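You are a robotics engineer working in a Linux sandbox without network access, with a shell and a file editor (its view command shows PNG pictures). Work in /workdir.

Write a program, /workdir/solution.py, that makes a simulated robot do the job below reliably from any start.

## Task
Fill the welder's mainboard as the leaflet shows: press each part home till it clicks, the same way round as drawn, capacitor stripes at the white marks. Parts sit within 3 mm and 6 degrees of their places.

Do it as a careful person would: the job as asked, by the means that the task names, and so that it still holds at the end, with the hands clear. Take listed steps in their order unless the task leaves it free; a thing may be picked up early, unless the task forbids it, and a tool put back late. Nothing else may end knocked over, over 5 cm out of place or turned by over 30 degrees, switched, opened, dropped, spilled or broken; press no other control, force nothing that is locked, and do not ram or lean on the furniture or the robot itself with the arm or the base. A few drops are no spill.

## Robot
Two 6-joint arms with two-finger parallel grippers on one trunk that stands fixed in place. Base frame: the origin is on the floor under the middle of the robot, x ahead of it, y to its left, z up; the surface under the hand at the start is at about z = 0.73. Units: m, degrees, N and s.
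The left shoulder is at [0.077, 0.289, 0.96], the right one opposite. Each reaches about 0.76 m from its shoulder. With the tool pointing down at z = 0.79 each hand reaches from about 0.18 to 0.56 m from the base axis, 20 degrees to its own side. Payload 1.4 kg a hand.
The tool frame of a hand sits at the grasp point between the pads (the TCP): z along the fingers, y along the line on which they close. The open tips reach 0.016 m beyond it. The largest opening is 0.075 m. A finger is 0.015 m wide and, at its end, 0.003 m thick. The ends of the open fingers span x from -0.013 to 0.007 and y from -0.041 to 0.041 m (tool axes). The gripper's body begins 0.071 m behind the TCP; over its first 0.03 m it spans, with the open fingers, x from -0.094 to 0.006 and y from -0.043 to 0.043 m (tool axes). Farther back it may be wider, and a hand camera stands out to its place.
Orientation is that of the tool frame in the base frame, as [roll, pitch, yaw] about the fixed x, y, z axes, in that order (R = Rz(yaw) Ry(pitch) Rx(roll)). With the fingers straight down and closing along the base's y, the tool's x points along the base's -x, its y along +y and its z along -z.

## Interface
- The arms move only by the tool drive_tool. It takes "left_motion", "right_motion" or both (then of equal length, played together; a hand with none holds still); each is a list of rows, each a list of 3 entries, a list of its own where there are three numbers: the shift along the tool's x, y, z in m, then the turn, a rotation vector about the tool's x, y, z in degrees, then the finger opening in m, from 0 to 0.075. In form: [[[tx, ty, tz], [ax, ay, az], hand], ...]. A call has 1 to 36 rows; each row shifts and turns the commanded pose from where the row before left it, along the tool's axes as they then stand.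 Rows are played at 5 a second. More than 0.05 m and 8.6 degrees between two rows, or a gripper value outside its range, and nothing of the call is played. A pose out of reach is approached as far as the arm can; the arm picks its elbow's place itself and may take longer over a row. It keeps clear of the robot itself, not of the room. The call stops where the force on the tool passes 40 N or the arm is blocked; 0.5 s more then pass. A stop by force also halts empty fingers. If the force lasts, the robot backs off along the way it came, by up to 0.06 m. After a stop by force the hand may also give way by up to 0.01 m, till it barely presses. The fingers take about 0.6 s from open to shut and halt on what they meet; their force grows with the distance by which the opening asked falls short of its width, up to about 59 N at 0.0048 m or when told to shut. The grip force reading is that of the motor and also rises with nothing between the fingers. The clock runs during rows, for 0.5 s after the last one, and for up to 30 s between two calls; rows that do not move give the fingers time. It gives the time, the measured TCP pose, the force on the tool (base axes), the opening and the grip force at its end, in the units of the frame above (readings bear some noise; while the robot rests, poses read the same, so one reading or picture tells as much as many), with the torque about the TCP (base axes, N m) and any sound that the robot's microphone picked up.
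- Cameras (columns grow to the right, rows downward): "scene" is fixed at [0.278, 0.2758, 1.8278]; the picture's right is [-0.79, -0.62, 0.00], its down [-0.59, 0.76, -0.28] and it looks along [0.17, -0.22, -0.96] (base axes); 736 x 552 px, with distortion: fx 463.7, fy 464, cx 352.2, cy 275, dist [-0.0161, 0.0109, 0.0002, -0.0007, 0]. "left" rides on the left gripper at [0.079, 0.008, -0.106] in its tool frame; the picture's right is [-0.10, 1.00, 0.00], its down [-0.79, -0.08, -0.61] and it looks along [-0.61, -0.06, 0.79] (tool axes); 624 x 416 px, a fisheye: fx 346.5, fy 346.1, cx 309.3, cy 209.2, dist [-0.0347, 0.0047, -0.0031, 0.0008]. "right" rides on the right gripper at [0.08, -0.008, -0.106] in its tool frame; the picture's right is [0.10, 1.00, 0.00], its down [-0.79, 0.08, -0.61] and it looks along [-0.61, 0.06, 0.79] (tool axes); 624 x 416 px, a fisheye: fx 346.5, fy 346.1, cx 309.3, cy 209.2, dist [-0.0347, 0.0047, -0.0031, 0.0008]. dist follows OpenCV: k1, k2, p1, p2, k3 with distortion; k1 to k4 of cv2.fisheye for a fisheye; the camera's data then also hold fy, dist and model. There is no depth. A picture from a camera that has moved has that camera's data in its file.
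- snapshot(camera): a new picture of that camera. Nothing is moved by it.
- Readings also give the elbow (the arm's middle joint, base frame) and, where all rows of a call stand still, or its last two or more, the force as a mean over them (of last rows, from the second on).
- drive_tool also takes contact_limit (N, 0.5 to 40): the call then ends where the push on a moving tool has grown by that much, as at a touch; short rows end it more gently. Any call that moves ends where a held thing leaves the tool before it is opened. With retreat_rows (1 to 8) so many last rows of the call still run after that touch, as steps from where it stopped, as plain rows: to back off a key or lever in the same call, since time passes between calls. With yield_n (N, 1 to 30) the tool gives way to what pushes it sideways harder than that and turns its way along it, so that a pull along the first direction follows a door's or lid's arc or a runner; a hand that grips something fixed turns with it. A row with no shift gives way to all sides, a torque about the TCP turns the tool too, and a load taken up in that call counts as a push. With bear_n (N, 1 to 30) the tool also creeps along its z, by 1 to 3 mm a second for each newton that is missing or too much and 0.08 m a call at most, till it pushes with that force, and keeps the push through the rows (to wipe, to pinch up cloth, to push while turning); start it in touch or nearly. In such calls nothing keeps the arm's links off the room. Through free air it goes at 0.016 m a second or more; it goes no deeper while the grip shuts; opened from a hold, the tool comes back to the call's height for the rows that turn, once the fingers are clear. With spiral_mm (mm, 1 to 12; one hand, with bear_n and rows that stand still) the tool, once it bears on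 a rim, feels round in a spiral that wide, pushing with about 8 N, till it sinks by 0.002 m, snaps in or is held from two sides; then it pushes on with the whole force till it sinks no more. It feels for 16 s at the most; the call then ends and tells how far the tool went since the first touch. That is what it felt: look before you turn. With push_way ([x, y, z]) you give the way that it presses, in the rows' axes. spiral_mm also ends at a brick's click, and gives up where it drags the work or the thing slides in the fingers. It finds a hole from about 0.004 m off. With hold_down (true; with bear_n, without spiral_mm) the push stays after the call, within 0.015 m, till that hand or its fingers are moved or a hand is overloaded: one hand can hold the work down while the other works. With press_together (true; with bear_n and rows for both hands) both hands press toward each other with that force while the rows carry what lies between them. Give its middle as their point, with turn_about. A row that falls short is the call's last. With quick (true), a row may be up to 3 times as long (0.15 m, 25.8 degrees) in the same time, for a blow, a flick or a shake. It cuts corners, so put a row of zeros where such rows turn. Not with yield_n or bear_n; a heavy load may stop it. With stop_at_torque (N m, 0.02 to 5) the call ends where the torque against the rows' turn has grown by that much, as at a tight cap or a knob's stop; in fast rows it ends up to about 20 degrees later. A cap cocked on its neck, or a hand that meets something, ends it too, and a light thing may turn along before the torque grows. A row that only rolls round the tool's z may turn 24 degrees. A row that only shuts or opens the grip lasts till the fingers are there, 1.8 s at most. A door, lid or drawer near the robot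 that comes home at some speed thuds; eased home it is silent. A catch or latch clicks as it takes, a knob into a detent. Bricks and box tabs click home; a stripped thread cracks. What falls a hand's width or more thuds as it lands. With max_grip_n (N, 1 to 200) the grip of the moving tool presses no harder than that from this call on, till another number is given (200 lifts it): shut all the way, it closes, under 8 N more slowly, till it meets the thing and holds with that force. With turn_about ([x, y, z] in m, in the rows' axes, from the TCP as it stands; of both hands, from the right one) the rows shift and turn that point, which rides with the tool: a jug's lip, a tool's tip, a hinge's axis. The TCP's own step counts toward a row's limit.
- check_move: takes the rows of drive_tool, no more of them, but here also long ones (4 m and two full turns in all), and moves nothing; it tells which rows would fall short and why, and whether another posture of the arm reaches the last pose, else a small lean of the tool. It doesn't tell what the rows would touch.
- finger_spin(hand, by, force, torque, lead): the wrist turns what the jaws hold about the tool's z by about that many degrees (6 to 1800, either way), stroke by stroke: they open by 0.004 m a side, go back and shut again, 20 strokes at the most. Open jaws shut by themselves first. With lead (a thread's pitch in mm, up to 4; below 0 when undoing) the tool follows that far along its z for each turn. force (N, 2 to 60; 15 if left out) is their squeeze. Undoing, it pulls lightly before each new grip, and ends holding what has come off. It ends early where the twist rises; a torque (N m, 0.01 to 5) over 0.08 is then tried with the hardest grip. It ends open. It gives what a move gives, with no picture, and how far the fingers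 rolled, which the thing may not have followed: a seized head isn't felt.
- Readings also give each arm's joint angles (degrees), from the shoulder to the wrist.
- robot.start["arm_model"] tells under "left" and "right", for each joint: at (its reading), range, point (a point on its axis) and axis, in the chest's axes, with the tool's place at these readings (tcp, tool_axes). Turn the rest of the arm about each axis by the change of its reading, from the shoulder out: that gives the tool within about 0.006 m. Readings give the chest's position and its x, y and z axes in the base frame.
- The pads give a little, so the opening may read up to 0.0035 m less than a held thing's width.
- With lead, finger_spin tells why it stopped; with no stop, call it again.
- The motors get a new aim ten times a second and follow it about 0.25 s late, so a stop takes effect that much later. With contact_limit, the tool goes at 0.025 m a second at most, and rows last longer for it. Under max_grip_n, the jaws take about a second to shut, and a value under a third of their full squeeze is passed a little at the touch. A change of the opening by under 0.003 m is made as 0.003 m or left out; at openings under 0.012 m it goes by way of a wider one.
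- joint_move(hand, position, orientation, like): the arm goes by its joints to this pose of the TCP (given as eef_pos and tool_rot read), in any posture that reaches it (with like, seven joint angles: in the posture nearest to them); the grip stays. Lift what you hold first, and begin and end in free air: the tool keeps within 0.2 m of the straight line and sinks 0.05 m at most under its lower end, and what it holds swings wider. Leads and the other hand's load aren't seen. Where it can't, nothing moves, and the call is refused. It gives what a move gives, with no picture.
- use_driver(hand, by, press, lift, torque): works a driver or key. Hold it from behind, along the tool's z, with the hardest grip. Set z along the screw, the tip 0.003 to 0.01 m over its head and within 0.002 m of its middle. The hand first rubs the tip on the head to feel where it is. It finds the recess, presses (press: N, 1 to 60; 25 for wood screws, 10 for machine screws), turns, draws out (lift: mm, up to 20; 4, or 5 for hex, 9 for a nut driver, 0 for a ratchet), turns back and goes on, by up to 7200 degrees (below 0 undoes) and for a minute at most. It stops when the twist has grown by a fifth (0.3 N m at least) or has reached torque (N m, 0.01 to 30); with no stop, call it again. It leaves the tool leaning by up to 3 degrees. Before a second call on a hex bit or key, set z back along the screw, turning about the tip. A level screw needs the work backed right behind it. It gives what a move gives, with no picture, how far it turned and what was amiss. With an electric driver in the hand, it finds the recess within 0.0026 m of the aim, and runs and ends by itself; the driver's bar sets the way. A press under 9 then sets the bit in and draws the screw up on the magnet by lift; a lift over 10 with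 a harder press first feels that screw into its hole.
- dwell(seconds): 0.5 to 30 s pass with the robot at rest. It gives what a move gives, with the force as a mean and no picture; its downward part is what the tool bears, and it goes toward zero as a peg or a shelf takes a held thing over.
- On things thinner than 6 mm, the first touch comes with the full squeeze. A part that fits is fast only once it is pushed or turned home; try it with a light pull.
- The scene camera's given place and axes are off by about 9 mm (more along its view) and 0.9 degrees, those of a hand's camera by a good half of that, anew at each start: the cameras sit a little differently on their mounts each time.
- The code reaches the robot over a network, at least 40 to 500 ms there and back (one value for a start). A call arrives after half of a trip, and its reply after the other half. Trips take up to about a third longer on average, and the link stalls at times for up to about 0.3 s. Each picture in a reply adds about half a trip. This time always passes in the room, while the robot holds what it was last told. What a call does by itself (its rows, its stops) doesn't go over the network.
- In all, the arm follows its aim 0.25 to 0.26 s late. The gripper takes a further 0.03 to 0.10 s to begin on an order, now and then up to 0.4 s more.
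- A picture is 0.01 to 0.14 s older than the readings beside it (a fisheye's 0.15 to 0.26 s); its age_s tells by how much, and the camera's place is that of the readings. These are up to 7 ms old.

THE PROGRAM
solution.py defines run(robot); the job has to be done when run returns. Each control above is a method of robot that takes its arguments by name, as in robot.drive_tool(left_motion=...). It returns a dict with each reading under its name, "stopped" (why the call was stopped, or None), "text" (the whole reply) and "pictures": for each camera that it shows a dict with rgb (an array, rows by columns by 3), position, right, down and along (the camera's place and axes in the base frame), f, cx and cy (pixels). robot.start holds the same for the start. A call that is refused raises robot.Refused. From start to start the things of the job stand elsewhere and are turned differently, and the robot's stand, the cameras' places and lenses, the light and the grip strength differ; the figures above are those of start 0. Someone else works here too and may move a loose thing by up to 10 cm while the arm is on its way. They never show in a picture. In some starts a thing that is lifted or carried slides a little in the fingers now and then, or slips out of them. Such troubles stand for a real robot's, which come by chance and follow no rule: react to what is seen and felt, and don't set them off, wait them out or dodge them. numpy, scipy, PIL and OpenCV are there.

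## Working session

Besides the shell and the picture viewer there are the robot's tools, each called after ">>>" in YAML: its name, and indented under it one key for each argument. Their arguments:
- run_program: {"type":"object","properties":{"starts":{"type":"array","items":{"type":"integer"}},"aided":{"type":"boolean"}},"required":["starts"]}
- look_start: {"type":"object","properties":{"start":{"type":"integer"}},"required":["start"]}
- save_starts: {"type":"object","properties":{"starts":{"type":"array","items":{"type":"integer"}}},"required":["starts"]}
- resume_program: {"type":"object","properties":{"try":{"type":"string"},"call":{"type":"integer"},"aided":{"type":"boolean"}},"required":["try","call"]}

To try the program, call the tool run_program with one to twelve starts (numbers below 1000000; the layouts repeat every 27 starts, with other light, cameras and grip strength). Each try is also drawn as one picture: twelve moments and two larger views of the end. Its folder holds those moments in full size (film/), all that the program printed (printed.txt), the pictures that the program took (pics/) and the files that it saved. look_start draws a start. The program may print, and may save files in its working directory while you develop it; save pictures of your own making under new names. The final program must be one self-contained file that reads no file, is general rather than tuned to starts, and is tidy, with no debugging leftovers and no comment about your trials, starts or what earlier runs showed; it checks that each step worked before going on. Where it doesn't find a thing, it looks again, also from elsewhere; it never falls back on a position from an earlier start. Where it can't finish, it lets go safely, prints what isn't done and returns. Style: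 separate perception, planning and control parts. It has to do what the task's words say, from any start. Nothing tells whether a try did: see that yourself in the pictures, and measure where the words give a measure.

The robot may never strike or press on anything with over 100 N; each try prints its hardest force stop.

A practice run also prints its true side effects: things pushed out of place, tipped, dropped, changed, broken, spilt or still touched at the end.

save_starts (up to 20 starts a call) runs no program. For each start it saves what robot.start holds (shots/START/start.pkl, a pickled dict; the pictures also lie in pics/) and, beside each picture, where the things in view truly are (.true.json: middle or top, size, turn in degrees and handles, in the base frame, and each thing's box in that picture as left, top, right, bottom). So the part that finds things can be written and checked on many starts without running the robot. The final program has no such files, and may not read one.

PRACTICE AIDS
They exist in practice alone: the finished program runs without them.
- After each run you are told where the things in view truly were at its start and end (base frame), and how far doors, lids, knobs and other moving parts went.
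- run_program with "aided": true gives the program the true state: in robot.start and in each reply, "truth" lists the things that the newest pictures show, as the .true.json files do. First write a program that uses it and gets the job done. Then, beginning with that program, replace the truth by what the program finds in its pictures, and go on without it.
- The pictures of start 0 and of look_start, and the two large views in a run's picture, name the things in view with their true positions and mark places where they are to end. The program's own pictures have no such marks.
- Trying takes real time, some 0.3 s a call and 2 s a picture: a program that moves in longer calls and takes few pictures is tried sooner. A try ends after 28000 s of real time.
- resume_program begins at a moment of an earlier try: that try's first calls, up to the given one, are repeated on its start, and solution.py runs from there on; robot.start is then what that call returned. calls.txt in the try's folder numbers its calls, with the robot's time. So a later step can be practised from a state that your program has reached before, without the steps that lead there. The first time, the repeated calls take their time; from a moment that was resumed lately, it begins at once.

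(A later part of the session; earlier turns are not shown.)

```bash
cd /workdir/dev; cat src/a_geometry.py src/b0_solids.py src/b1_shapes.py
```

```text
"""Fill the welder's mainboard in the order of its leaflet.

Geometry    rigid transforms
Shapes      the board, its parts and the hand, built from convex solids
Perception  those shapes rendered and fitted to the hand cameras' pictures
Arm model   kinematics, and their calibration against what the cameras see
Planning    grasps that can be reached and touch nothing else
Control     joint moves that make up for friction, and pushes of a set force
Job         survey, then pick, align, press and check each part

Lengths are in m and angles in radians, except in the shape tables (mm).
"""
import itertools
import re

import cv2
import numpy as np
from scipy.spatial import ConvexHull
from scipy.spatial.transform import Rotation

MM = 0.001
DEG = np.pi / 180
UP = np.array([0.0, 0.0, 1.0])


# ---------------------------------------------------------------- Geometry

def turn(vector):
    """Rotation matrix of a rotation vector."""
    return cv2.Rodrigues(np.asarray(vector, float))[0]


def turn_vector(matrix):
    return Rotation.from_matrix(matrix).as_rotvec()


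def pose(position=(0, 0, 0), rotation=None):
    result = np.eye(4)
    result[:3, 3] = position
    if rotation is not None:
        result[:3, :3] = rotation
    return result


def inverse(frame):
    return pose(-frame[:3, :3].T @ frame[:3, 3], frame[:3, :3].T)


def apply(frame, points):
    return np.asarray(points) @ frame[:3, :3].T + frame[:3, 3]


def step_pose(step):
    """Pose of a six-vector: shift, then rotation vector."""
    return pose(step[:3], turn(step[3:]))


def step_between(a, b):
    """Six-vector that leads from pose a to pose b, in the axes of a."""
    relative = inverse(a) @ b
    return np.r_[relative[:3, 3], turn_vector(relative[:3, :3])]


def blend(a, b, share):
    return a @ step_pose(share * step_between(a, b))


def shifted(frame, shift):
    return pose(frame[:3, 3] + shift, frame[:3, :3])


def upright(position, yaw):
    return pose(position, turn(UP * yaw))


def yaw_of(frame):
    return np.arctan2(frame[1, 0] - frame[0, 1], frame[0, 0] + frame[1, 1])


def lean_of(frame):
    return np.arccos(np.clip(frame[2, 2], -1, 1))


def tool_pose(position, yaw=0.0, tilt=0.0):
    """Fingers down, then tilted away from the robot and turned by yaw."""
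    return pose(position, turn(UP * yaw) @ turn([0, np.pi - tilt, 0]))


def spread(shift, angle):
    """Information matrix of independent errors in mm and degrees."""
    sigma = np.r_[np.broadcast_to(shift, 3) * MM, np.broadcast_to(angle, 3) * DEG]
    return np.diag(sigma ** -2.0)


def adjoint(frame):
    """Matrix that takes a step in the frame's axes to the same step in its parent's."""
    result = np.zeros((6, 6))
    result[:3, :3] = result[3:, 3:] = frame[:3, :3]
    result[:3, 3:] = np.cross(frame[:3, 3], frame[:3, :3].T).T
    return result


def carried(information, frame):
    """Information on steps in the parent's axes, as information on steps in the frame's."""
    return adjoint(frame).T @ information @ adjoint(frame)


# ------------------------------------------------------------------ Shapes

class Shape:
    """Convex solids, each given as (corner points in mm, colour[, smooth axis]).

    The faces of a solid that look the same way form a patch of one colour;
    a round solid is one patch all round its smooth axis.
    """

    def __init__(self, solids):
        self.planes, self.patches, self.hulls, colours, facings, axes = [], [], [], [], [], []
        for corners, colour, *smooth in solids:
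            corners = np.asarray(corners, float) * MM
            hull = ConvexHull(corners)
            planes = hull.equations[np.unique(hull.equations.round(5), axis=0, return_index=True)[1]]
            axis = np.argmax(np.abs(planes[:, :3]) * [1, 1.01, 1.02], axis=1)
            side = 2 * axis + (planes[np.arange(len(planes)), axis] < 0)
            if smooth:
                side[axis != smooth[0]] = 6
            sides, patch = np.unique(side, return_inverse=True)
            self.planes.append(planes)
            self.patches.append(patch + len(colours))
            self.hulls.append(corners[hull.simplices])
            colours += [FIN_SHADE if colour == BRASS and s != 4 else colour for s in sides]
            facings += [planes[side == s, :3].mean(axis=0) for s in sides]
            axes += [np.eye(3)[smooth[0]] if s == 6 else np.zeros(3) for s in sides]
        self.colours = np.array(colours, np.float32)
        self.facings, self.axes = np.array(facings), np.array(axes)
        outlines = [edge_points(triangles, 40 * MM) for triangles in self.hulls]
        self.outline = np.vstack(outlines)
        self.starts = np.cumsum([0] + [len(points) for points in outlines[:-1]])

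    def normals(self, eye):
        """The way each patch faces; a round one faces the eye."""
        across = eye - self.axes * (self.axes @ eye)[:, None]
        across /= np.linalg.norm(across, axis=1, keepdims=True) + 1e-9
        return np.where(self.axes.any(axis=1, keepdims=True), across, self.facings)

    def skin(self, spacing):
        return np.vstack([edge_points(triangles, spacing) for triangles in self.hulls])


def edge_points(triangles, spacing):
    """Points along the edges of triangles, no farther apart than the spacing."""
    a, b = triangles.reshape(-1, 3), np.roll(triangles, 1, axis=1).reshape(-1, 3)
    counts = np.ceil(np.linalg.norm(b - a, axis=1) / spacing).astype(int)
    edge = np.repeat(np.arange(len(a)), counts + 1)
    share = np.concatenate([np.linspace(0, 1, count + 1) for count in counts])
    return np.unique((a[edge] + (b - a)[edge] * share[:, None]).round(6), axis=0)


def block(x, y, length, width, low, high, colour, bevel=0.0):
    half = np.array([length, width, high - low]) / 2
    signs = np.array(list(itertools.product((-1, 1), repeat=3)))
    insets = bevel * (1 - np.eye(3)) if bevel else np.zeros((1, 3))
    corners = np.vstack([signs * (half - inset) for inset in insets])
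    return corners + [x, y, (low + high) / 2], colour


def circle(radius, count=20):
    angles = np.arange(count) * 2 * np.pi / count
    return radius * np.c_[np.cos(angles), np.sin(angles)]


def post(x, y, levels, colour, count=20):
    """Upright round solid through (height, diameter) levels."""
    rings = [np.c_[circle(size / 2, count) + [x, y], np.full(count, z)] for z, size in levels]
    return np.vstack(rings), colour, 2


def rod(start, end, z, diameter, colour):
    """Round solid lying along x."""
    ring = circle(diameter / 2, 16) + [0, z]
    return np.vstack([np.c_[np.full(16, x), ring] for x in (start, end)]), colour, 0


def walls(x, y, length, width, thick, low, high, colour):
    """Four walls round an opening of this length and width."""
    return ([block(x + s * (length + thick) / 2, y, thick, width, low, high, colour) for s in (-1, 1)]
            + [block(x, y + s * (width + thick) / 2, length + 2 * thick, thick, low, high, colour)
               for s in (-1, 1)])


def collar(x, y, bore, thick, high, colour, count=16):
    inner, outer = circle(bore / 2, count), circle(bore / 2 + thick, count)
    pieces = [np.vstack([inner[[k - 1, k]], outer[[k - 1, k]]]) + [x, y] for k in range(count)]
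    return [(np.vstack([np.c_[piece, np.full(4, z)] for z in (0, high)]), colour, 2) for piece in pieces]


def row(count, pitch):
    return (np.arange(count) - (count - 1) / 2) * pitch


MAT, PCB, NAVY = (125, 160, 195), (45, 135, 70), (55, 75, 120)
BLACK, DARK, GREY, CHIP = (48, 48, 47), (42, 44, 46), (64, 65, 66), (45, 50, 56)
WHITE, METAL, SILVER, NICKEL = (230, 236, 240), (195, 195, 195), (195, 201, 204), (150, 158, 162)
GOLD, BRASS, FIN_SHADE, COPPER = (170, 135, 60), (168, 147, 85), (82, 76, 42), (170, 85, 35)
TEAL, ORANGE, YELLOW, RED = (68, 175, 168), (230, 138, 72), (203, 175, 48), (172, 62, 52)
BLUE, GREEN = (60, 82, 133), (75, 125, 82)
AMBER, HAZE = (205, 198, 155), (185, 179, 141)


def foot(length, width, pins, pitch, high=5.0):
    """The plug under a part; its bright pins mirror the mat."""
    return ([block(0, 0, length, width, 0, high, DARK)]
            + [block(x, 0, 3, width + 0.3, 0.4, 0.7 * high, MAT) for x in row(pins, pitch)])


def fuse():
    return [rod(-10.2, 10.2, 5, 9.5, WHITE)] + [rod(s * 10.2, s * 19, 5, 9.7, NICKEL)[:2] for s in (-1, 1)]


def cover():
    return walls(0, 0, 50.4, 48.6, 2.8, 0, 22, AMBER) + [block(0, 0, 50.4, 48.6, 20, 22, HAZE)]


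def bridge():
    return foot(28, 21.5, 3, 9.1) + [
        block(0, 0, 34, 27.9, 5, 19.2, DARK, 2.2), block(0, 0, 28.4, 22.5, 18, 19.4, SILVER),
        post(0, 0, [(18.4, 8.4), (20.3, 6.4)], NICKEL, 10)]


def relay():
    return foot(24, 17.8, 3, 7.6) + [block(0, 0, 30, 24.3, 4.9, 32.8, WHITE, 1)]


def terminal(poles, colour):
    length = 10 * poles + 3
    solids = foot(length - 5, 13, poles, 11.5 if poles == 2 else 8.1, 3.9)
    solids.append(block(0, 0, length, 18.8, 3.9, 23.2, colour, 1.5))
    for x in row(poles, 10):
        solids += [post(x, 3, [(22, 7), (23.4, 5.5)], SILVER, 10), block(x, -9.4, 6.7, 0.4, 8.2, 15.8, CHIP)]
    return solids


def snubber():
    return foot(34, 13, 4, 7.25, 4.7) + [block(0, 0, 40, 18.2, 4.7, 33.6, YELLOW, 1.7)]


def heat_sink():
    solids = walls(0, 0, 17, 5.8, 2.9, 0, 36, BRASS)
    for side in (-1, 1):
        solids += [block(x, side * 8.02, 1.55, 4.45, 0, 36, BRASS) for x in row(4, 7)]
        solids += [block(side * 13.75, y, 4.7, 1.55, 0, 36, BRASS) for y in row(3, 5)]
    return solids


def gate_card():
    return foot(48, 11, 6, 6.15, 5.5) + [
        block(0, 0, 51.3, 12.7, 5.5, 9.8, DARK), block(0, 3, 54, 1.6, 9.8, 43.3, RED),
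        block(-12.5, -0.4, 18, 6.8, 11.9, 28.7, YELLOW, 1),
        block(13, 1.05, 18, 3.9, 12.5, 21.1, CHIP), block(13, 1.05, 18, 3.9, 24.2, 32.8, CHIP)]


def choke():
    def section(angle, thick, wide, offset=0.0):
        across = circle(1, 16)[1::2]
        radius = 11.7 + thick * across[:, 0]
        return np.c_[radius * np.sin(angle) + offset * np.cos(angle), wide * across[:, 1],
                     27.05 - radius * np.cos(angle) + offset * np.sin(angle)]

    core = [(np.vstack([section((k + end) * np.pi / 6, 6.55, 6.4) for end in (0, 1)]), GREEN, 1) for k in range(12)]
    turns = [(np.vstack([section(angle, 6.6, 7.05, side) for side in (-1, 1)]), COPPER, 1)
             for angle in np.linspace(0.53, 2 * np.pi - 0.53, 25)]
    return foot(30, 16, 3, 9.8, 5.4) + [block(0, 0, 36.4, 21.6, 5.4, 7.4, DARK)] + core + turns


def transformer():
    return foot(38, 30, 4, 8.1, 4.7) + [
        block(0, 0, 44, 34.5, 4.7, 7.9, DARK), block(0, 0, 43.6, 15.2, 7.9, 41.9, GREY),
        block(0, 0, 27.4, 34.8, 11.8, 38.1, YELLOW, 3.9)]


def capacitor():
    profile = ((17.75, 0.8), (17.75, 49.7), (17.2, 50.15), (14, 50.15), (14, 0.8))
    stripe = [(r * np.sin(a), -r * np.cos(a), z) for a in row(4, 0.265) for r, z in profile]
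    return [post(0, 0, [(0, 34.5), (0.3, 35), (49.7, 35), (50, 34.4)], BLUE, 28),
            post(0, 0, [(49, 28), (50.1, 28)], SILVER, 24), (stripe, WHITE, 2)]


def socket(length, width, pins, pitch, colour=BLACK):
    """Socket for a foot of this size."""
    thick = 2.2 if colour == BLACK else 2.65
    length, width = length + 5.85 - 2 * thick, width + 5.95 - 2 * thick
    return (walls(0, 0, length, width, thick, 0, 5.1, colour) + [block(0, 0, length, width, 0, 0.3, (85, 85, 88))]
            + [block(x, 0, 2.95, 0.63 * width, 0, 0.5, GOLD) for x in row(pins, pitch)])


def ring():
    marks = [block(0, -25.1, 12.1, 7.8, 0, 0.1, WHITE), block(0, -20.3, 11.4, 1.7, 1.8, 8.1, WHITE)]
    return collar(0, 0, 36.2, 2.55, 6.8, BLACK) + marks


def transistor():
    return [block(0, 0, 15.7, 4.8, 0, 20.7, BLACK)]


def fuse_plate():
    return [block(0, 0, 49.8, 47.7, 0, 3, BLACK)]


def fuse_clips():
    return [solid for x in (-14, 14) for solid in (
        block(x, 0, 6.9, 11.1, 3, 5.9, COPPER), *(block(x, y, 6.9, 2.15, 3, 11.7, COPPER) for y in (-6.6, 6.6)))]


def cradle():
    """The rails and end stands that hold the board."""
    solids = []
    for s in (-1, 1):
        solids += [block(0, s * 103.3, 369.5, 4.4, -6, 1.7, METAL), block(0, s * 97.7, 369.5, 6.8, -6, -2.5, METAL),
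                   block(s * 180, 0, 29.6, 227, -32, -25.5, NAVY), block(s * 164.2, 0, 12, 204.4, -25.5, -6, NAVY)]
    return solids


def finger(side, barred):
    """One finger with its pad at y = 0; one of the two carries a cross bar."""
    def level(z, near, far, inner, outer, edge):
        return [(near, side * inner, z), (near, side * outer, z), (far, side * edge, z), (far, side * (edge + 3), z)]

    levels = [level(16, 6.5, -6.2, 0, 2.7, 0), level(-11.3, 7.2, -28.6, 0.3, 6.8, 0.5),
              level(-25, 7.5, -41.3, 1.5, 12, 1.55), level(-53, 8.2, -67.4, 2.5, 22.7, 3.2),
              [(x, side * y, -62.1) for x in (8, -90) for y in (3.9, 23.1)]]
    solids = [(lower + upper, GREY, 2) for lower, upper in zip(levels, levels[1:])]
    if barred:
        solids += [block(-41, side * 13.5, 98, 19.2, -69.8, -62.1, GREY),
                   block(0.55, side * -15.35, 13.4, 38.5, -75, -63.4, GREY)]
    return solids


class Gripper:
    """The shapes of one hand, in its tool frame."""

    def __init__(self, hand):
        barred = 1 if hand == "left" else -1
        self.fingers = {side: Shape(finger(side, side == barred)) for side in (-1, 1)}
        self.palm = Shape([block(-38.5, 0, 89, 74.8, -95, -75.9, GREY)])

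    def pieces(self, opening):
        fingers = [(shape, pose((0, side * opening / 2, 0))) for side, shape in self.fingers.items()]
        return fingers + [(self.palm, np.eye(4))]


class Kind:
    """A kind of part: x runs along it, z up from its foot, and its front faces -y.

    size: its outer measures. plug: those of the section that mates with the board.
    lean: degrees by which it is tipped along and across to enter.
    pinch: y and z of the point to hold it by. tips: how far above its foot the fingers end.
    rim, home: its foot's height over the board as it enters, and when seated.
    hollow: it goes over its socket, not into it.
    """

    def __init__(self, name, solids, size, plug, lean, pinch, tips, rim=5, home=0, hollow=False):
        self.name, self.shape, self.lean, self.hollow = name, Shape(solids), lean, hollow
        self.size, self.plug, self.pinch = np.array(size) * MM, np.array(plug) * MM, np.r_[0, pinch] * MM
        self.tips, self.rim, self.home = tips * MM, rim * MM, home * MM
        self.middle = UP * self.size[2] / 2


FUSE = Kind("fuse", fuse(), (38, 10, 10), (0, 0), (0, 0), (0, 5), -0.5, rim=9, home=5.9)
COVER = Kind("fuse cover", cover(), (56, 54, 24), (51, 49), (3.5, 3.5), (0, 14), 5, rim=3, hollow=True)
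BRIDGE = Kind("diode bridge", bridge(), (34, 28, 19), (28, 22), (4.5, 7), (0, 14), 8)
RELAY = Kind("relay", relay(), (30, 24, 34), (24, 18), (5, 8), (0, 21), 12)
TERMINAL_4 = Kind("four-way terminal", terminal(4, TEAL), (43, 19, 23), (38, 13), (3.5, 9), (0, 15), 8.5, rim=4.5)
TERMINAL_2 = Kind("two-way terminal", terminal(2, ORANGE), (23, 19, 23), (18, 13), (6, 9), (0, 15), 8.5, rim=4.5)
SNUBBER = Kind("snubber", snubber(), (40, 19, 34), (34, 13), (3.5, 10), (0, 20), 11)
HEAT_SINK = Kind("heat sink", heat_sink(), (32, 20, 36), (17, 6), (6, 13), (0, 20), 9, rim=21, hollow=True)
CARD = Kind("gate card", gate_card(), (54, 13, 44), (48, 11), (3, 10), (2.7, 23), 12)
CHOKE = Kind("choke", choke(), (37, 22, 46), (30, 16), (4, 9), (0, 27), 15)
TRANSFORMER = Kind("transformer", transformer(), (44, 36, 43), (38, 30), (3.5, 5.5), (0, 25), 13)
CAPACITOR = Kind("capacitor", capacitor(), (35, 35, 50), (0, 35), (0, 6), (0, 32), 20, rim=7)


class Place:
    """Where a part belongs: mm to the right of the board's middle, and away from the robot."""

    def __init__(self, label, kind, right, away, solids):
        self.label, self.kind, self.shape = label, kind, Shape(solids)
        self.frame = pose((right * MM, away * MM, 0))
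        self.seat = shifted(self.frame, UP * kind.home)


LEAFLET = [
    Place("F1", FUSE, -130, -46.5, fuse_clips()),
    Place("F2", FUSE, -130, -73.5, fuse_clips()),
    Place("F1 F2", COVER, -130, -60, fuse_plate()),
    Place("D1", BRIDGE, -40, 4, socket(28, 22, 3, 8.9)),
    Place("K2", RELAY, -92, 4, socket(24, 18, 3, 7.65)),
    Place("K1", RELAY, -140, 4, socket(24, 18, 3, 7.65)),
    Place("X1", TERMINAL_4, 68, -72, socket(38, 13, 4, 8.1, TEAL)),
    Place("X2", TERMINAL_2, 134, -72, socket(18, 13, 2, 11.4, ORANGE)),
    Place("C5", SNUBBER, -56, -62, socket(34, 13, 4, 7.25)),
    Place("C6", SNUBBER, 2, -62, socket(34, 13, 4, 7.25)),
    Place("Q1", HEAT_SINK, 12, 4, transistor()),
    Place("Q2", HEAT_SINK, 60, 4, transistor()),
    Place("G1", CARD, 126, 17, socket(48.4, 11.2, 6, 6.15, WHITE)),
    Place("G2", CARD, 126, -23, socket(48.4, 11.2, 6, 6.15, WHITE)),
    Place("L1", CHOKE, 138, 66, socket(29.6, 15.8, 3, 9.6)),
    Place("T1", TRANSFORMER, 78, 66, socket(37.6, 29.7, 4, 8.1)),
    Place("C4", CAPACITOR, 18, 66, ring()),
    Place("C3", CAPACITOR, -34, 66, ring()),
    Place("C2", CAPACITOR, -86, 66, ring()),
    Place("C1", CAPACITOR, -138, 66, ring()),
]
BARE_BOARD = Shape([block(0, 0, 339.9, 200.2, -1.6, 0, PCB)])
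CRADLE = Shape(cradle())
BOARD_HEIGHT = 30.5 * MM
KINDS = list(dict.fromkeys(place.kind for place in LEAFLET))
```

```bash
cd /workdir/dev; cat src/d_kinematics.py src/e_planning.py
```

```text
# --------------------------------------------------------------- Arm model

JOINTS = [0, 1, 3, 4, 5, 6]
SHOULDER, ELBOW = 1, 2
ELBOW_MIN = 25 * DEG


class Chain:
    """Forward and inverse kinematics of one arm, as its motors read."""

    def __init__(self, start, hand):
        model = start["arm_model"][hand]
        chest = pose(start["chest position"], np.array(start["chest axes"]).T)
        self.zero = np.radians(model["at"])[JOINTS]
        self.limits = np.radians(model["range"])[JOINTS].T
        self.limits[0, ELBOW] = ELBOW_MIN
        self.points = apply(chest, np.array(model["point"])[JOINTS])
        axes = np.array(model["axis"])[JOINTS] @ chest[:3, :3].T
        self.axes = axes / np.linalg.norm(axes, axis=1, keepdims=True)
        tool = chest @ pose(model["tcp"], np.array(model["tool_axes"]).T)
        self.tool = pose(tool[:3, 3], turn(turn_vector(tool[:3, :3])))

    def solve(self, joints):
        """Tool pose and its Jacobian in the base axes."""
        frame, axes, points = np.eye(4), [], []
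        for axis, point, angle in zip(self.axes, self.points, joints - self.zero):
            axes.append(frame[:3, :3] @ axis)
            points.append(apply(frame, point))
            rotation = turn(axis * angle)
            frame = frame @ pose(point - rotation @ point, rotation)
        frame = frame @ self.tool
        axes = np.array(axes)
        return frame, np.vstack([np.cross(axes, frame[:3, 3] - points).T, axes.T])

    def forward(self, joints):
        return self.solve(joints)[0]

    def reach(self, goal, joints):
        """Joints nearest to the goal pose, and how far they miss it."""
        weight = np.array([1, 1, 1, 0.3, 0.3, 0.3])
        for _ in range(30):
            frame, jacobian = self.solve(joints)
            error = weight * pose_error(frame, goal)
            free = np.ones(6, bool)
            for _ in range(2):
                usable = weight[:, None] * jacobian * free
                step = np.linalg.solve(usable.T @ usable + 1e-5 * np.eye(6), usable.T @ error)
                free &= np.where(step > 0, joints < self.limits[1], joints > self.limits[0])
                if free.all():
                    break
            step *= min(1.0, 0.4 / max(np.abs(step).max(), 1e-9))
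            moved = np.clip(joints + step, *self.limits)
            if np.abs(moved - joints).max() < 1e-5:
                break
            joints = moved
        return joints, np.linalg.norm(error)

    def read(self, reply, hand):
        """Joint angles refined by the finer reading of the tool's pose."""
        joints = np.radians(reply[hand + "_joint angles"])[JOINTS]
        frame, jacobian = self.solve(joints)
        error = pose_error(frame, read_pose(reply, hand))
        weight = spread(0.08, 0.05)
        normal = jacobian.T @ weight @ jacobian + np.eye(6) / (0.04 * DEG) ** 2
        return joints + np.linalg.solve(normal, jacobian.T @ weight @ error)


def pose_error(frame, goal):
    """Shift and turn from a pose to a goal, in the base axes."""
    return np.r_[goal[:3, 3] - frame[:3, 3], turn_vector(goal[:3, :3] @ frame[:3, :3].T)]


def read_pose(reply, hand):
    rotation = Rotation.from_euler("xyz", reply[hand + "_tool_rot"], degrees=True)
    return pose(reply[hand + "_eef_pos"], rotation.as_matrix())


class Calibration:
    """Each arm's joint and tool offsets and the board's pose, filtered from sightings of the board."""

    def __init__(self, chains):
        self.chains = chains
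        self.slots = {hand: np.arange(12) + 12 * k for k, hand in enumerate(chains)}
        self.state = np.zeros(30)
        arm = np.r_[np.array([1.5, 0.7, 0.7, 2, 2, 2]) * DEG, [1.5 * MM] * 2, 2.5 * MM, [0.3 * DEG] * 3]
        board = np.r_[0.1, 0.1, 6 * MM, 0.1 * DEG, 0.1 * DEG, 20 * DEG]
        self.covariance = np.diag(np.r_[arm, arm, board] ** 2)
        self.board = None

    def offsets(self, hand):
        values = self.state[self.slots[hand]]
        return values[:6], step_pose(values[6:])

    def tool(self, hand, links):
        """The true tool pose, and its Jacobian in the base axes."""
        joints, tip = self.offsets(hand)
        frame, jacobian = self.chains[hand].solve(links + joints)
        return frame @ tip, jacobian

    def reach(self, hand, goal, links):
        joints, tip = self.offsets(hand)
        reached, miss = self.chains[hand].reach(goal @ inverse(tip), links + joints)
        return reached - joints, miss

    def sight(self, hand, links, seen, information):
        """Take in the board's pose as seen in the tool's frame; False if it can't be right."""
        if self.board is None:
            found = self.tool(hand, links)[0] @ seen
            self.board = upright((*found[:2, 3], TABLE + BOARD_HEIGHT), yaw_of(found))
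        tool, jacobian = self.tool(hand, links)
        error = step_between(tool @ seen, self.board)
        lever = adjoint(inverse(seen))
        slope = np.zeros((6, 30))
        slope[:, self.slots[hand]] = -lever @ np.c_[adjoint(pose(rotation=tool[:3, :3].T)) @ jacobian, np.eye(6)]
        slope[:, 24:] = np.eye(6)
        noise = 4 * np.linalg.inv(information + spread(50, 20)) + lever @ np.linalg.inv(spread(0.7, 0.15)) @ lever.T
        weight = np.linalg.inv(slope @ self.covariance @ slope.T + noise)
        if error @ weight @ error > 100:
            return False
        gain = self.covariance @ slope.T @ weight
        step = -gain @ error
        self.state += step
        self.board = self.board @ step_pose(step[24:])
        self.covariance -= gain @ slope @ self.covariance
        return True


# ---------------------------------------------------------------- Planning

SIDES = {"left": 1, "right": -1}
WIDEST = 0.075
CARRY_HEIGHT = 68 * MM
# The hand's camera, in the tool frame, has to stay ahead of the robot's body.
HAND_CAMERA = np.array([0.08, 0, -0.106])
BODY_FRONT = 0.21
LEAFLET_STAND = (pose((0, 0.18, -BOARD_HEIGHT), turn([-12 * DEG, 0, 0])) @ pose((0, 0.02, 0.2)),
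                 np.array([0.33, 0.02, 0.2]), 0.0)
# Successive tries at a socket: how much the part leans, and by how many mm it comes down short, along and across.
ENTRIES = ((1.0, 3.0, 4.0), (1.3, 4.0, 6.5), (1.3, 2.5, 2.0), (1.5, 4.0, 5.0))


def bounds(frame, points):
    """The box round some points: its pose, half its size, and its edges' radius."""
    return frame @ pose((points.min(axis=0) + points.max(axis=0)) / 2), np.ptp(points, axis=0) / 2, 0.0


def part_box(kind, frame):
    return frame @ pose(kind.middle), kind.size / 2, kind.size[0] / 2 if kind is CAPACITOR else 0.0


class Obstacles:
    """Boxes round everything that stands on the table."""

    def __init__(self, scene, without=()):
        board = scene.board
        hulls = CRADLE.hulls + ([] if BARE_BOARD in without else BARE_BOARD.hulls)
        self.boxes = [(board @ LEAFLET_STAND[0], *LEAFLET_STAND[1:])]
        self.boxes += [bounds(board, triangles.reshape(-1, 3)) for triangles in hulls]
        self.boxes += [bounds(board @ place.frame, place.shape.outline) for place in LEAFLET if place not in without]
        self.boxes += [part_box(place.kind, board @ place.seat) for place in scene.filled if place not in without]
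        self.boxes += [part_box(item.kind, item.frame) for item in scene.loose if item not in without]

    def clearance(self, points):
        least, middle = 0.05, points.mean(axis=0)
        radius = np.linalg.norm(points - middle, axis=1).max()
        for frame, half, rounding in self.boxes:
            if np.linalg.norm(frame[:3, 3] - middle) < radius + np.linalg.norm(half) + least:
                beyond = np.abs(apply(inverse(frame), points)) - half + [rounding, rounding, 0]
                across = np.linalg.norm(np.maximum(beyond[:, :2], 0), axis=1) + np.minimum(beyond[:, :2].max(axis=1), 0)
                least = min(least, np.maximum(across - rounding, beyond[:, 2]).min())
        return least


class Grasp:
    """A way to hold a part: the tool's pose in the part's frame, and the width between the pads."""

    def __init__(self, kind, heading, tilt, tips=None):
        self.tilt = tilt
        tool = tool_pose((0, 0, 0), heading, tilt)
        tips = kind.tips if tips is None else tips
        pinch = kind.pinch + UP * max(tips + 5 * MM - kind.pinch[2], 0)
        height = tips + 16 * MM * np.cos(tilt) + 6.5 * MM * abs(np.sin(tilt))
        self.tool = shifted(tool, pinch + tool[:3, 2] * (pinch[2] - height) / np.cos(tilt))
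        self.width = kind.size[0] if kind is CAPACITOR else np.abs(tool[:3, 1]) @ kind.size


class Entry:
    """A leaning pose over the seat, with one corner dipped in, short of the corner that it is swept into."""

    def __init__(self, kind, side, attempt=0):
        leaning, *short = ENTRIES[attempt]
        mating = kind.plug > 0
        self.side = side
        self.sweep = np.r_[mating * [side, 1], 0]
        self.short = self.sweep * np.r_[short, 0] * MM * ([1, 0.4, 1] if kind is COVER else 1)
        low = -self.sweep if kind.hollow else self.sweep
        lean = mating * np.minimum(leaning * np.array(kind.lean) * DEG, 15 * DEG)
        self.corner = low * np.r_[kind.plug, 0] / 2
        rotation = turn([-low[1] * lean[1], low[0] * lean[0], 0])
        touch = self.corner - self.short + UP * (kind.rim - kind.home - mating.any() * MM)
        self.frame = pose(touch - rotation @ self.corner, rotation)


class Stop:
    """One end of a transfer: what it costs, and the gap to leave at each pad."""

    def __init__(self, cost=np.inf, gap=0.0):
        self.cost, self.gap = cost, gap


class Plan:
    """How one hand takes one part to its place, or to a spot on the table."""

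    def __init__(self, hand, item, grasp, pick, drop, place=None, side=0, spot=None):
        self.hand, self.item, self.grasp, self.pick, self.drop = hand, item, grasp, pick, drop
        self.place, self.side, self.spot = place, side, spot
        self.cost = pick.cost + drop.cost


def cheapest(options):
    return min((option for option in options if option.cost < np.inf), key=lambda option: option.cost, default=None)


class Planner:
    """Chooses grasps that suit both where a part lies and where it goes."""

    def __init__(self, calibration, scene):
        self.calibration, self.scene = calibration, scene
        camera = Shape([block(75, 0, 50, 56, -128, -92, GREY)])
        self.skins = {}
        for hand in SIDES:
            gripper = Gripper(hand)
            self.skins[hand] = ({side: shape.skin(5 * MM) for side, shape in gripper.fingers.items()},
                                np.vstack([gripper.palm.skin(10 * MM), camera.skin(8 * MM)]))

    def hand_points(self, hand, tool, opening):
        fingers, body = self.skins[hand]
        return apply(tool, np.vstack([skin + [0, side * opening / 2, 0] for side, skin in fingers.items()] + [body]))

    def strain(self, hand, tool):
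        """How awkward a tool pose is for the arm; infinite if it is out of reach."""
        chain = self.calibration.chains[hand]
        offset = tool[:2, 3] - chain.points[0, :2]
        bearing = -np.arctan2(offset[1], offset[0])
        links, miss = self.calibration.reach(hand, tool, np.r_[bearing, np.radians([40, 75, 40, 90]), bearing])
        ahead = apply(chain.forward(links), HAND_CAMERA)[0] - BODY_FRONT
        if miss > 0.5 * MM or ahead < 0:
            return np.inf
        margin = np.minimum(links - chain.limits[0], chain.limits[1] - links) / DEG
        near_ends = np.maximum([8, 8, 22, 8, 8, 8] - margin, 0) / [3, 3, 10, 3, 3, 3]
        return (near_ends ** 2).sum() + max(2.5 - ahead / (10 * MM), 0) ** 2

    def stop(self, hand, grasp, frame, obstacles, widest, wanted, passing=()):
        """Rate a grasp on a part in this pose, and in those that it passes while held."""
        tool = frame @ grasp.tool
        others = [other @ grasp.tool for other in passing]
        cost = 0.0
        lifted = shifted(tool, UP * (self.scene.board[2, 3] + CARRY_HEIGHT - frame[2, 3]))
        for stage, weight in [(tool, 0.5), (lifted, 0.1)] + [(other, 0.5) for other in others]:
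            cost += weight * self.strain(hand, stage)
            if cost == np.inf:
                return Stop()
        points = self.hand_points(hand, tool, grasp.width)
        if points[:, 2].min() < frame[2, 3] - 2 * MM:
            return Stop()
        gap = min(max(obstacles.clearance(points) / 2, 2 * MM), widest, (WIDEST - grasp.width) / 2)
        room = min([gap, obstacles.clearance(self.hand_points(hand, tool, grasp.width + 2 * gap))]
                   + [obstacles.clearance(self.hand_points(hand, other, grasp.width)) for other in others])
        if room < 0.4 * wanted:
            return Stop()
        return Stop(cost + (5 * max(1 - room / wanted, 0)) ** 2, gap)

    def table_stop(self, hand, grasp, frame, obstacles):
        return self.stop(hand, grasp, frame, obstacles, 9 * MM, 6 * MM)

    def insertions(self, place):
        """Every hand, grasp and side by which a part can go into this place, with its rating."""
        kind, goal = place.kind, self.scene.board @ place.seat
        shared = [other for other in LEAFLET if set(other.label.split()) & set(place.label.split())]
        obstacles = Obstacles(self.scene, [BARE_BOARD] + shared + self.scene.on_table())
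        twists = (0, -15, 15, -30, 30, -45, 45) if kind is CAPACITOR else (0,)
        options = []
        for hand, twist, tilt in itertools.product(SIDES, twists, range(-5, 50, 5)):
            if SIDES[hand] * goal[1, 3] > -0.1:
                grasp = Grasp(kind, (90 + twist) * DEG, tilt * DEG)
                drops = {side: self.stop(hand, grasp, goal, obstacles, 4 * MM, 4 * MM, [goal @ Entry(kind, side).frame])
                         for side in ((-1, 1) if kind.plug[0] else (0,))}
                side = min(drops, key=lambda side: drops[side].cost)
                drops[side].cost += ((tilt - (8 if kind is FUSE else 20)) / 14) ** 2 + (twist / 40) ** 2
                if drops[side].cost < np.inf:
                    options.append((hand, grasp, side, drops[side]))
        return options

    def direct(self, item, place, insertions):
        obstacles = Obstacles(self.scene, [item])
        return cheapest(Plan(hand, item, grasp, self.table_stop(hand, grasp, item.frame, obstacles), drop, place, side)
                        for hand, grasp, side, drop in insertions if SIDES[hand] * item.frame[1, 3] > -0.15)

    def plan(self, place):
        """The best plan to bring a part to this place, or to where it can be taken better; None if there is none."""
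        items = [item for item in self.scene.loose if item.kind is place.kind]
        insertions = self.insertions(place)
        plan = cheapest(filter(None, (self.direct(item, place, insertions) for item in items)))
        if plan and plan.cost < min(drop.cost for *_, drop in insertions) + 9:
            return plan
        detour = cheapest(filter(None, (self.detour(item, place, insertions) for item in items)))
        return detour if detour and (plan is None or detour.pick.cost < plan.pick.cost - 5) else plan

    def spots(self, item, place, insertions):
        """Free spots on the table from which a part can go to its place, the roomiest and nearest first."""
        obstacles, goal = Obstacles(self.scene, [item]), self.scene.board @ place.seat
        around = np.c_[circle(0.5 * np.linalg.norm(item.kind.size[:2]), 12), np.zeros(12)]
        around = np.vstack([around, around + UP * BOARD_HEIGHT])
        grid = [np.array([x, y, self.scene.table()]) for x in np.arange(0.36, 0.6, 0.04) for y in row(23, 0.04)]
        score = [np.linalg.norm(point - goal[:3, 3]) + 0.5 * np.linalg.norm(point - item.frame[:3, 3])
                 - 20 * min(obstacles.clearance(around + point), 35 * MM) for point in grid]
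        least = min((drop.cost for *_, drop in insertions), default=0)
        for index, swing in itertools.product(np.argsort(score)[:30], (0, 25, -25, 50, -50)):
            spot = upright(grid[index], yaw_of(goal) + swing * DEG)
            if any(self.table_stop(hand, grasp, spot, obstacles).cost + drop.cost < least + 5
                   for hand, grasp, _, drop in insertions if drop.cost < least + 4):
                yield spot

    def standing(self, item, picks, place, insertions):
        """The best plan that takes a part by one of these grasps and stands it on a free spot."""
        obstacles, plans = Obstacles(self.scene, [item]), []
        for spot in self.spots(item, place, insertions) if picks else ():
            plans += [Plan(hand, item, grasp, pick, self.table_stop(hand, grasp, spot, obstacles), spot=spot)
                      for hand, grasp, pick in picks]
            if min(plan.cost for plan in plans) < picks[0][2].cost + 2:
                break
        return cheapest(plans)

    def detour(self, item, place, insertions):
        """A plan that takes a part by any grasp, and stands it on a better spot."""
        kind, obstacles = item.kind, Obstacles(self.scene, [item])
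        headings = range(0, 360, 30 if kind is CAPACITOR else 90)
        heights = (kind.tips, max(kind.size[2] - 11 * MM, kind.tips))
        picks = []
        for hand, heading, tilt, tips in itertools.product(SIDES, headings, (-20, -10, 0, 10, 20, 30, 40, 45, 50), heights):
            if SIDES[hand] * item.frame[1, 3] > -0.15:
                grasp = Grasp(kind, heading * DEG, tilt * DEG, tips)
                pick = self.table_stop(hand, grasp, item.frame, obstacles)
                pick.cost += (tilt / 30) ** 2 + 2 * (tips > kind.tips) + (heading != 90)
                if pick.cost < np.inf:
                    picks.append((hand, grasp, pick))
        return self.standing(item, sorted(picks, key=lambda option: option[2].cost)[:8], place, insertions)

    def put_back(self, plan):
        """A plan to stand the part that is in the hand on the table again."""
        picks = [(plan.hand, plan.grasp, plan.pick)]
        return (self.standing(plan.item, picks, plan.place, self.insertions(plan.place))
                or Plan(plan.hand, plan.item, plan.grasp, plan.pick, plan.pick, spot=plan.item.frame))
```

```bash
cd /workdir/dev; cat src/c1_view.py; cat log.py dv.py mk.sh final.sh
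```

```text
HERE = np.eye(4)
TABLE = 0.73
WORK_AREA = np.array([[0.24, -0.62], [0.72, 0.62]])
SIGHT = 0.42
UNLIKE = 9.0


class Item:
    """A loose part and where it was last seen."""

    def __init__(self, kind, frame):
        self.kind, self.frame = kind, frame
        self.merit = self.likeness = self.fill = 0.0

    def centre(self):
        return apply(self.frame, self.kind.middle)


class Scene:
    """What is known of the board and its parts."""

    def __init__(self):
        self.board = None
        self.filled = []
        self.loose = []

    def move_board(self, board):
        """Take a better estimate of the board's pose; the parts were placed by it."""
        for item in self.loose:
            item.frame = board @ inverse(self.board) @ item.frame
        self.board = board

    def missing(self, kind):
        """How many parts of this kind are neither on the board nor known to lie somewhere."""
        wanted = sum(place.kind is kind and place not in self.filled for place in LEAFLET)
        return wanted - sum(item.kind is kind for item in self.loose)

    def table(self):
        return TABLE if self.board is None else self.board[2, 3] - BOARD_HEIGHT

    def on_table(self):
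        return [item for item in self.loose if item.centre()[2] < self.table() + 0.6 * item.kind.size.max()]

    def board_pieces(self):
        return ([(BARE_BOARD, HERE)] + [(place.shape, place.frame) for place in LEAFLET]
                + [(place.kind.shape, place.seat) for place in self.filled])


def in_work_area(points):
    return ((points[..., :2] > WORK_AREA[0]) & (points[..., :2] < WORK_AREA[1])).all(axis=-1)


def disc(radius):
    return cv2.getStructuringElement(cv2.MORPH_ELLIPSE, (2 * radius + 1,) * 2)


def tones(image):
    return np.log(np.asarray(image, np.float32) + 30)


def mismatch(seen, expected, shade, tint):
    """How unlike two colours are, given their leeway in brightness and in hue."""
    difference = tones(seen) - tones(expected)
    light = difference.mean(axis=-1)
    hue = ((difference - light[..., None]) ** 2).sum(axis=-1)
    return np.minimum((light / shade) ** 2 + hue / tint ** 2, UNLIKE)


def surface(image, region, colour):
    """A plain surface's colour across the picture, continued under what lies on it."""
    small = cv2.resize(image, None, fx=0.25, fy=0.25, interpolation=cv2.INTER_AREA)
    region = cv2.resize(np.float32(region), None, fx=0.25, fy=0.25, interpolation=cv2.INTER_AREA) > 0.99
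    plain = np.float32(colour)
    for shade, tint, reach in ((0.3, 0.07, 10), (0.16, 0.05, 6), (0.13, 0.04, 4), (0.12, 0.035, 3)):
        weight = np.float32(region * (1 - mismatch(small, plain, shade, tint) / UNLIKE) ** 2 + 1e-6)
        stack = np.dstack([small * weight[..., None], weight])
        stack = blurred(stack, reach) + 0.01 * blurred(stack, 4 * reach)
        plain = stack[..., :3] / stack[..., 3:]
    return cv2.resize(plain, image.shape[1::-1])


class View(Picture):
    """A hand camera's picture with its place in the room."""

    def __init__(self, lens, rgb, tool, mount, hand_pieces):
        super().__init__(lens, rgb, UP)
        self.hand = Body(hand_pieces, mount)
        self.whole = np.r_[0, 0, lens.size]
        self.hold(tool, mount)
        self.balance()

    def hold(self, tool, mount):
        """Set the tool's pose in the room, and before the camera."""
        self.camera, self.mount = tool @ inverse(mount), mount
        self.up, self.hand.frame = self.camera[2, :3], mount

    def balance(self):
        """Scale the colours so that the mat has its usual one."""
        image = self.image[::4, ::4]
        red, green, blue = np.moveaxis(image, -1, 0)
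        mat = (blue > 1.15 * red) & (blue > green) & (green > 0.72 * blue) & (blue > 80) & (blue < 250)
        if mat.sum() > 200:
            self.image *= np.float32(MAT) / np.median(image[mat], axis=0)

    def body(self, pieces, frame):
        return Body(pieces, inverse(self.camera) @ frame)

    def part(self, item):
        return self.body([(item.kind.shape, HERE)], item.frame)

    def fixtures(self, scene):
        return [self.body(scene.board_pieces(), scene.board), self.body([(CRADLE, HERE)], scene.board), self.hand]

    def scenery(self, scene, without=None):
        return self.fixtures(scene) + [self.part(item) for item in scene.loose if item is not without]

    def ground(self, pixels, height):
        """Where the rays through these pixels meet a level plane."""
        rays = self.lens.ray(pixels) @ self.camera[:3, :3].T
        return self.camera[:3, 3] + rays * (height - self.camera[2, 3]) / np.minimum(rays[..., 2:], -0.05)

    def pixel(self, point):
        return self.lens.project(apply(inverse(self.camera), point))

    def exposure(self, body, others):
        """The share of a body that is in the picture and not hidden."""
        pixels = self.lens.project(body.points())
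        window = self.lens.window(body.points(), 1)
        if (window[2:] - window[:2]).min() < 4:
            return 0.0
        shown, alone = (Rendering(self.lens, bodies, window, self.up, 1).mask(0).sum()
                        for bodies in ([body] + others, [body]))
        return shown / max(alone, 1) * ((pixels > 0) & (pixels < self.lens.size)).all(axis=1).mean()

    def find_mount(self, expected, prior):
        """Where the tool truly sits before the camera, from the fingers' outline."""
        fits = []
        for depth in (-7 * MM, 0, 7 * MM):
            bodies = [Body(self.hand.pieces, shifted(self.mount, UP * depth))]
            self.slide(bodies, 0, 24, 3)
            fits.append(self.fit(bodies, 0, prior, (6, 4, 3, 3, 2, 2, 1.5, 1, 1), expected))
        return max(fits, key=lambda fit: fit.likeness)

    def guess_board(self):
        """The board's rough pose, from the large green areas of the picture."""
        red, green, blue = np.moveaxis(blurred(self.image, 1.5), -1, 0)
        mask = np.uint8((green > 1.35 * red) & (green > 1.25 * blue) & (green > 50))
        _, labels, stats, middles = cv2.connectedComponentsWithStats(cv2.morphologyEx(mask, cv2.MORPH_OPEN, disc(2)))
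        areas = np.r_[0, stats[1:, cv2.CC_STAT_AREA]] * in_work_area(self.ground(middles, TABLE + BOARD_HEIGHT))
        if areas.max() < 2000:
            return None
        points = self.ground(np.argwhere((areas > 0.08 * areas.max())[labels])[:, ::-1], TABLE + BOARD_HEIGHT)
        centre, _, angle = cv2.minAreaRect(np.float32(points[:, :2]))
        return upright((*centre, TABLE + BOARD_HEIGHT), ((angle + 45) % 90 - 135) * DEG)

    def fit_board(self, scene, rough=False, extra=()):
        """The board's pose before the camera."""
        bodies = self.scenery(scene) + list(extra)
        if rough:
            whole = [Body(bodies[0].pieces + bodies[1].pieces, bodies[0].frame), self.hand]
            self.slide(whole, 0, 60, 5)
            bodies[0].frame = self.fit(whole, 0, spread(20, 5), (8, 6, 4, 3)).frame
        for scale in (3, 1.8, 1):
            bodies[1].frame = bodies[0].frame
            fit = self.fit(bodies, 0, spread(5, 1.5), (scale,))
        return fit

    def fit_item(self, item, others, prior, reach=0, scales=(4, 2.5, 1.5, 1)):
        """A part's pose in the room; the prior is in the room's axes."""
        bodies = [self.part(item)] + others
        if reach:
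            self.slide(bodies, 0, reach, 2.5)
            self.keep_height(bodies[0], item)
        fit = self.fit(bodies, 0, carried(prior, pose(rotation=item.frame[:3, :3])), scales)
        fit.frame = self.camera @ fit.frame
        return fit

    def keep_height(self, body, item):
        """Move a body along its ray, back to the item's height."""
        seen = apply(body.frame, item.kind.middle)
        share = (item.centre()[2] - self.camera[2, 3]) / min(self.camera[2, :3] @ seen, -0.02)
        body.frame = shifted(body.frame, seen * (share - 1))


class Search:
    """Finds the loose parts in a view: what the bare scene doesn't explain is matched to them."""

    def __init__(self, view, scene):
        self.view, self.scene = view, scene
        self.bodies = view.fixtures(scene)
        drawn = Rendering(view.lens, self.bodies, view.whole, view.up, 1)
        points = view.ground(np.dstack(np.meshgrid(*map(np.arange, view.lens.size))), scene.table())[..., :2]
        near = in_work_area(points) & (np.linalg.norm(points - view.camera[:2, 3], axis=-1) < SIGHT)
        on_mat, on_board = drawn.patch == 0, (drawn.paints == PCB).all(axis=1)[drawn.patch]
        self.novelty = mismatch(view.image, drawn.paint(drawn.match_colours(view.image, 1.5)), 0.3, 0.1)
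        for region, colour, tint in ((on_mat, MAT, 0.035), (on_board, PCB, 0.07)):
            plain = surface(view.image, region & near, colour)
            shade = np.where(view.image.sum(axis=-1) < plain.sum(axis=-1), 0.17, 0.09)
            self.novelty[region] = mismatch(view.image, plain, shade, tint)[region]
        table = self.table_top(points, on_mat & near & (mismatch(view.image, MAT, 0.3, 0.06) < 4))
        self.on_mat, self.on_board = (cv2.erode(np.uint8(region & near), disc(2)) > 0
                                      for region in (on_mat & table, on_board))

    @staticmethod
    def table_top(points, mat):
        """Pixels that lie within the outline of the mat."""
        mat = cv2.erode(np.uint8(mat), disc(2)) > 0
        cells = np.clip((points - WORK_AREA[0]) / (2 * MM), 0, 999).astype(np.int32)
        plan = np.zeros((1000, 1000), np.uint8)
        if mat.any():
            cv2.fillConvexPoly(plan, cv2.convexHull(cells[mat]), 1)
        return plan[cells[..., 1], cells[..., 0]] > 0

    def update(self):
        """Follow the known parts that are in view, and forget those that have gone."""
        view, scene, confirmed = self.view, self.scene, []
        for item in sorted(scene.loose, key=self.distance):
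            others = view.scenery(scene, item)
            if self.distance(item) > SIGHT or view.exposure(view.part(item), others) < 0.75:
                continue
            found = self.refined(item, others, reach=14)
            if found.likeness > 0.5 and found.fill > 0.1 and not self.overlaps(found, item):
                item.frame, item.likeness = found.frame, found.likeness
                confirmed.append(item)
            else:
                scene.loose.remove(item)
        return confirmed

    def discover(self, poses, region):
        """Add to the scene the parts that lie in a region, each in one of its given poses."""
        view, found = self.view, []
        left = np.float32(region & (self.novelty > 0.6 * UNLIKE))
        for item in self.scene.loose:
            left[self.covered(item)] = 0
        for _ in range(20):
            _, strength, _, seed = cv2.minMaxLoc(blurred(left, 3.5) * left)
            if strength < 0.55:
                break
            item = self.explain(np.array(seed), poses)
            cv2.circle(left, seed, 12, 0, -1)
            if item and self.believable(item):
                left[self.covered(item)] = 0
                if self.stands_out(item):
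                    self.scene.loose.append(item)
                    found.append(item)
        return found

    def distance(self, item):
        return np.linalg.norm(item.centre() - self.view.camera[:3, 3])

    def covered(self, item, margin=4):
        drawn = Rendering(self.view.lens, [self.view.part(item)], self.view.whole, self.view.up, 1)
        return cv2.dilate(np.uint8(drawn.mask(0)), disc(margin)) > 0

    def stands_out(self, item):
        """Whether a part is in full view, and more than a piece of some larger thing."""
        view = self.view
        around = self.covered(item, 9) & ~self.covered(item)
        for other in self.scene.loose:
            around &= ~self.covered(other)
        return (around.any() and (self.novelty[around] > 0.6 * UNLIKE).mean() < 0.4
                and view.exposure(view.part(item), view.scenery(self.scene)) > 0.75 and not self.overlaps(item))

    @staticmethod
    def believable(item):
        return item.likeness > 0.72 and item.fill > 0.25

    def overlaps(self, item, former=None):
        return any(np.linalg.norm(item.centre() - other.centre()) < 0.4 * (min(item.kind.size) + min(other.kind.size))
                   for other in self.scene.loose if other is not former)

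    def explain(self, seed, poses):
        """The part that best accounts for the pixels round a seed."""
        guesses = [sorted((self.placed(kind, frame, seed) for frame in frames), key=lambda item: -item.merit)[:2]
                   for kind, frames in poses.items()]
        leading = sorted(guesses, key=lambda pair: -pair[0].merit)[:3]
        others = self.view.scenery(self.scene)
        fitted = [self.refined(item, others) for pair in leading for item in pair if item.merit > 0]
        return max(fitted, key=lambda item: item.merit, default=None)

    def placed(self, kind, frame, seed):
        """A part in this attitude, moved round the seed to where its colours match best."""
        view = self.view
        height = apply(frame, kind.middle)[2]
        item = Item(kind, shifted(frame, view.ground(seed, height) - apply(frame, kind.middle)))
        body = view.part(item)
        reach = int(0.4 * np.ptp(view.lens.project(body.points()), axis=0).max()) + 2
        _, item.merit, _, best = cv2.minMaxLoc(self.gains([body], reach)[0])
        item.frame = shifted(item.frame, view.ground(seed + best - reach, height) - item.centre())
        return item

    def gains(self, bodies, reach):
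        """By how many pixels the first body explains the picture better, at each shift; and its area."""
        view = self.view
        window = view.lens.window(bodies[0].points(), 1)
        total = np.zeros((2 * reach + 1,) * 2, np.float32)
        if (window[2:] - window[:2]).min() < 4:
            return total, 1
        drawn = Rendering(view.lens, bodies, window, view.up, 1)
        size, middle = tuple(window[2:] - window[:2] + 2 * reach), tuple((window[2:] + window[:2] - 1) / 2)
        image, novelty = (cv2.getRectSubPix(np.float32(layer), size, middle) for layer in (view.image, self.novelty))
        shown = drawn.mask(0)
        levels = np.round(drawn.colours[:, 0] / drawn.paints[:, 0] * 3)
        classes = np.unique(np.c_[drawn.paints, levels], axis=0, return_inverse=True)[1].ravel()[drawn.patch]
        for index in np.unique(classes[shown]):
            mask = shown & (classes == index)
            colour = drawn.colours[drawn.patch[mask]].mean(axis=0)
            gain = novelty - mismatch(image, colour, 0.27, 0.075 + 0.3 * tones(colour).std()) - 1
            total += cv2.matchTemplate(np.float32(gain), np.float32(mask), cv2.TM_CCORR)
        return total / UNLIKE, max(shown.sum(), 1)

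    def refined(self, item, others, reach=0):
        """The item fitted to the picture; its merit is the area that it explains, by how well."""
        fit = self.view.fit_item(item, others, spread((8, 8, 2.5), (1, 1, 20)), reach, (3, 2, 1.3, 1))
        item = Item(item.kind, fit.frame)
        gain, area = self.gains([self.view.part(item)] + others, 0)
        item.likeness, item.fill = fit.likeness, gain[0, 0] / area
        item.merit = gain[0, 0] * max(fit.likeness - 0.5, 0) ** 2
        return item


def standing_poses(kinds, table):
    """Upright poses in which the parts are laid out."""
    return {kind: [upright(UP * table, (yaw - 90) * DEG) for yaw in (-36, -12, 12, 36)] for kind in kinds}


import pickle as _pk, time as _time, traceback as _tb
_LOG=[]; _N=[0]
def note(tag,**k): _LOG.append((tag,_N[0],k))
_TXT=[]
np.set_printoptions(suppress=True,linewidth=200,legacy='1.25') if int(np.__version__[0])>1 else np.set_printoptions(suppress=True,linewidth=200)
def mmdeg(error): return (error * np.repeat([1 / MM, 1 / DEG], 3)).round(1)
def say(*a):
    _TXT.append(f'{_N[0]:4d} '+' '.join(map(str,a)))
    with open('say.txt','a') as f: f.write(_TXT[-1]+'\n')
class _Rec:
    def __init__(s,robot): s.r=robot; s.start=robot.start; s.Refused=robot.Refused
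    def __getattr__(s,name):
        def call(**k):
            rep=getattr(s.r,name)(**k); _N[0]+=1
            note('call',name=name,args=k,reply={a:({c:{x:y for x,y in p.items() if x!='rgb'} for c,p in b.items()} if a=='pictures' and b else b) for a,b in rep.items()})
            return rep
        return call
_view=Eye.view
def _v(s,data):
    v=_view(s,data); v.n=_N[0]; note('view',hand=s.arm.hand,tool=s.arm.tool(),mount=s.mount,opening=s.arm.opening,links=s.arm.links,joints=s.arm.joints,command=s.arm.command); return v
Eye.view=_v
_run=run
def run(robot):
    t=_time.process_time()
    try: _run(_Rec(robot))
    finally:
        _pk.dump((robot.start,_LOG),open('log.pkl','wb')); print('cpu',round(_time.process_time()-t),' '.join(l.split('RESULT')[1].strip().replace(' ',':') for l in _TXT if 'RESULT' in l and not l.endswith(' 0')))


ROUNDS = 4
#!/bin/bash
# usage: mk.sh [extra files]  -> dev build of solution.py
cd /workdir/dev; cat src/*.py "$@" log.py > ../solution.py; python3 -m py_compile ../solution.py
#!/bin/bash
cd /workdir/dev; cat src/*.py | grep -v '#dev$' > ../solution.py; python3 -m py_compile ../solution.py
```

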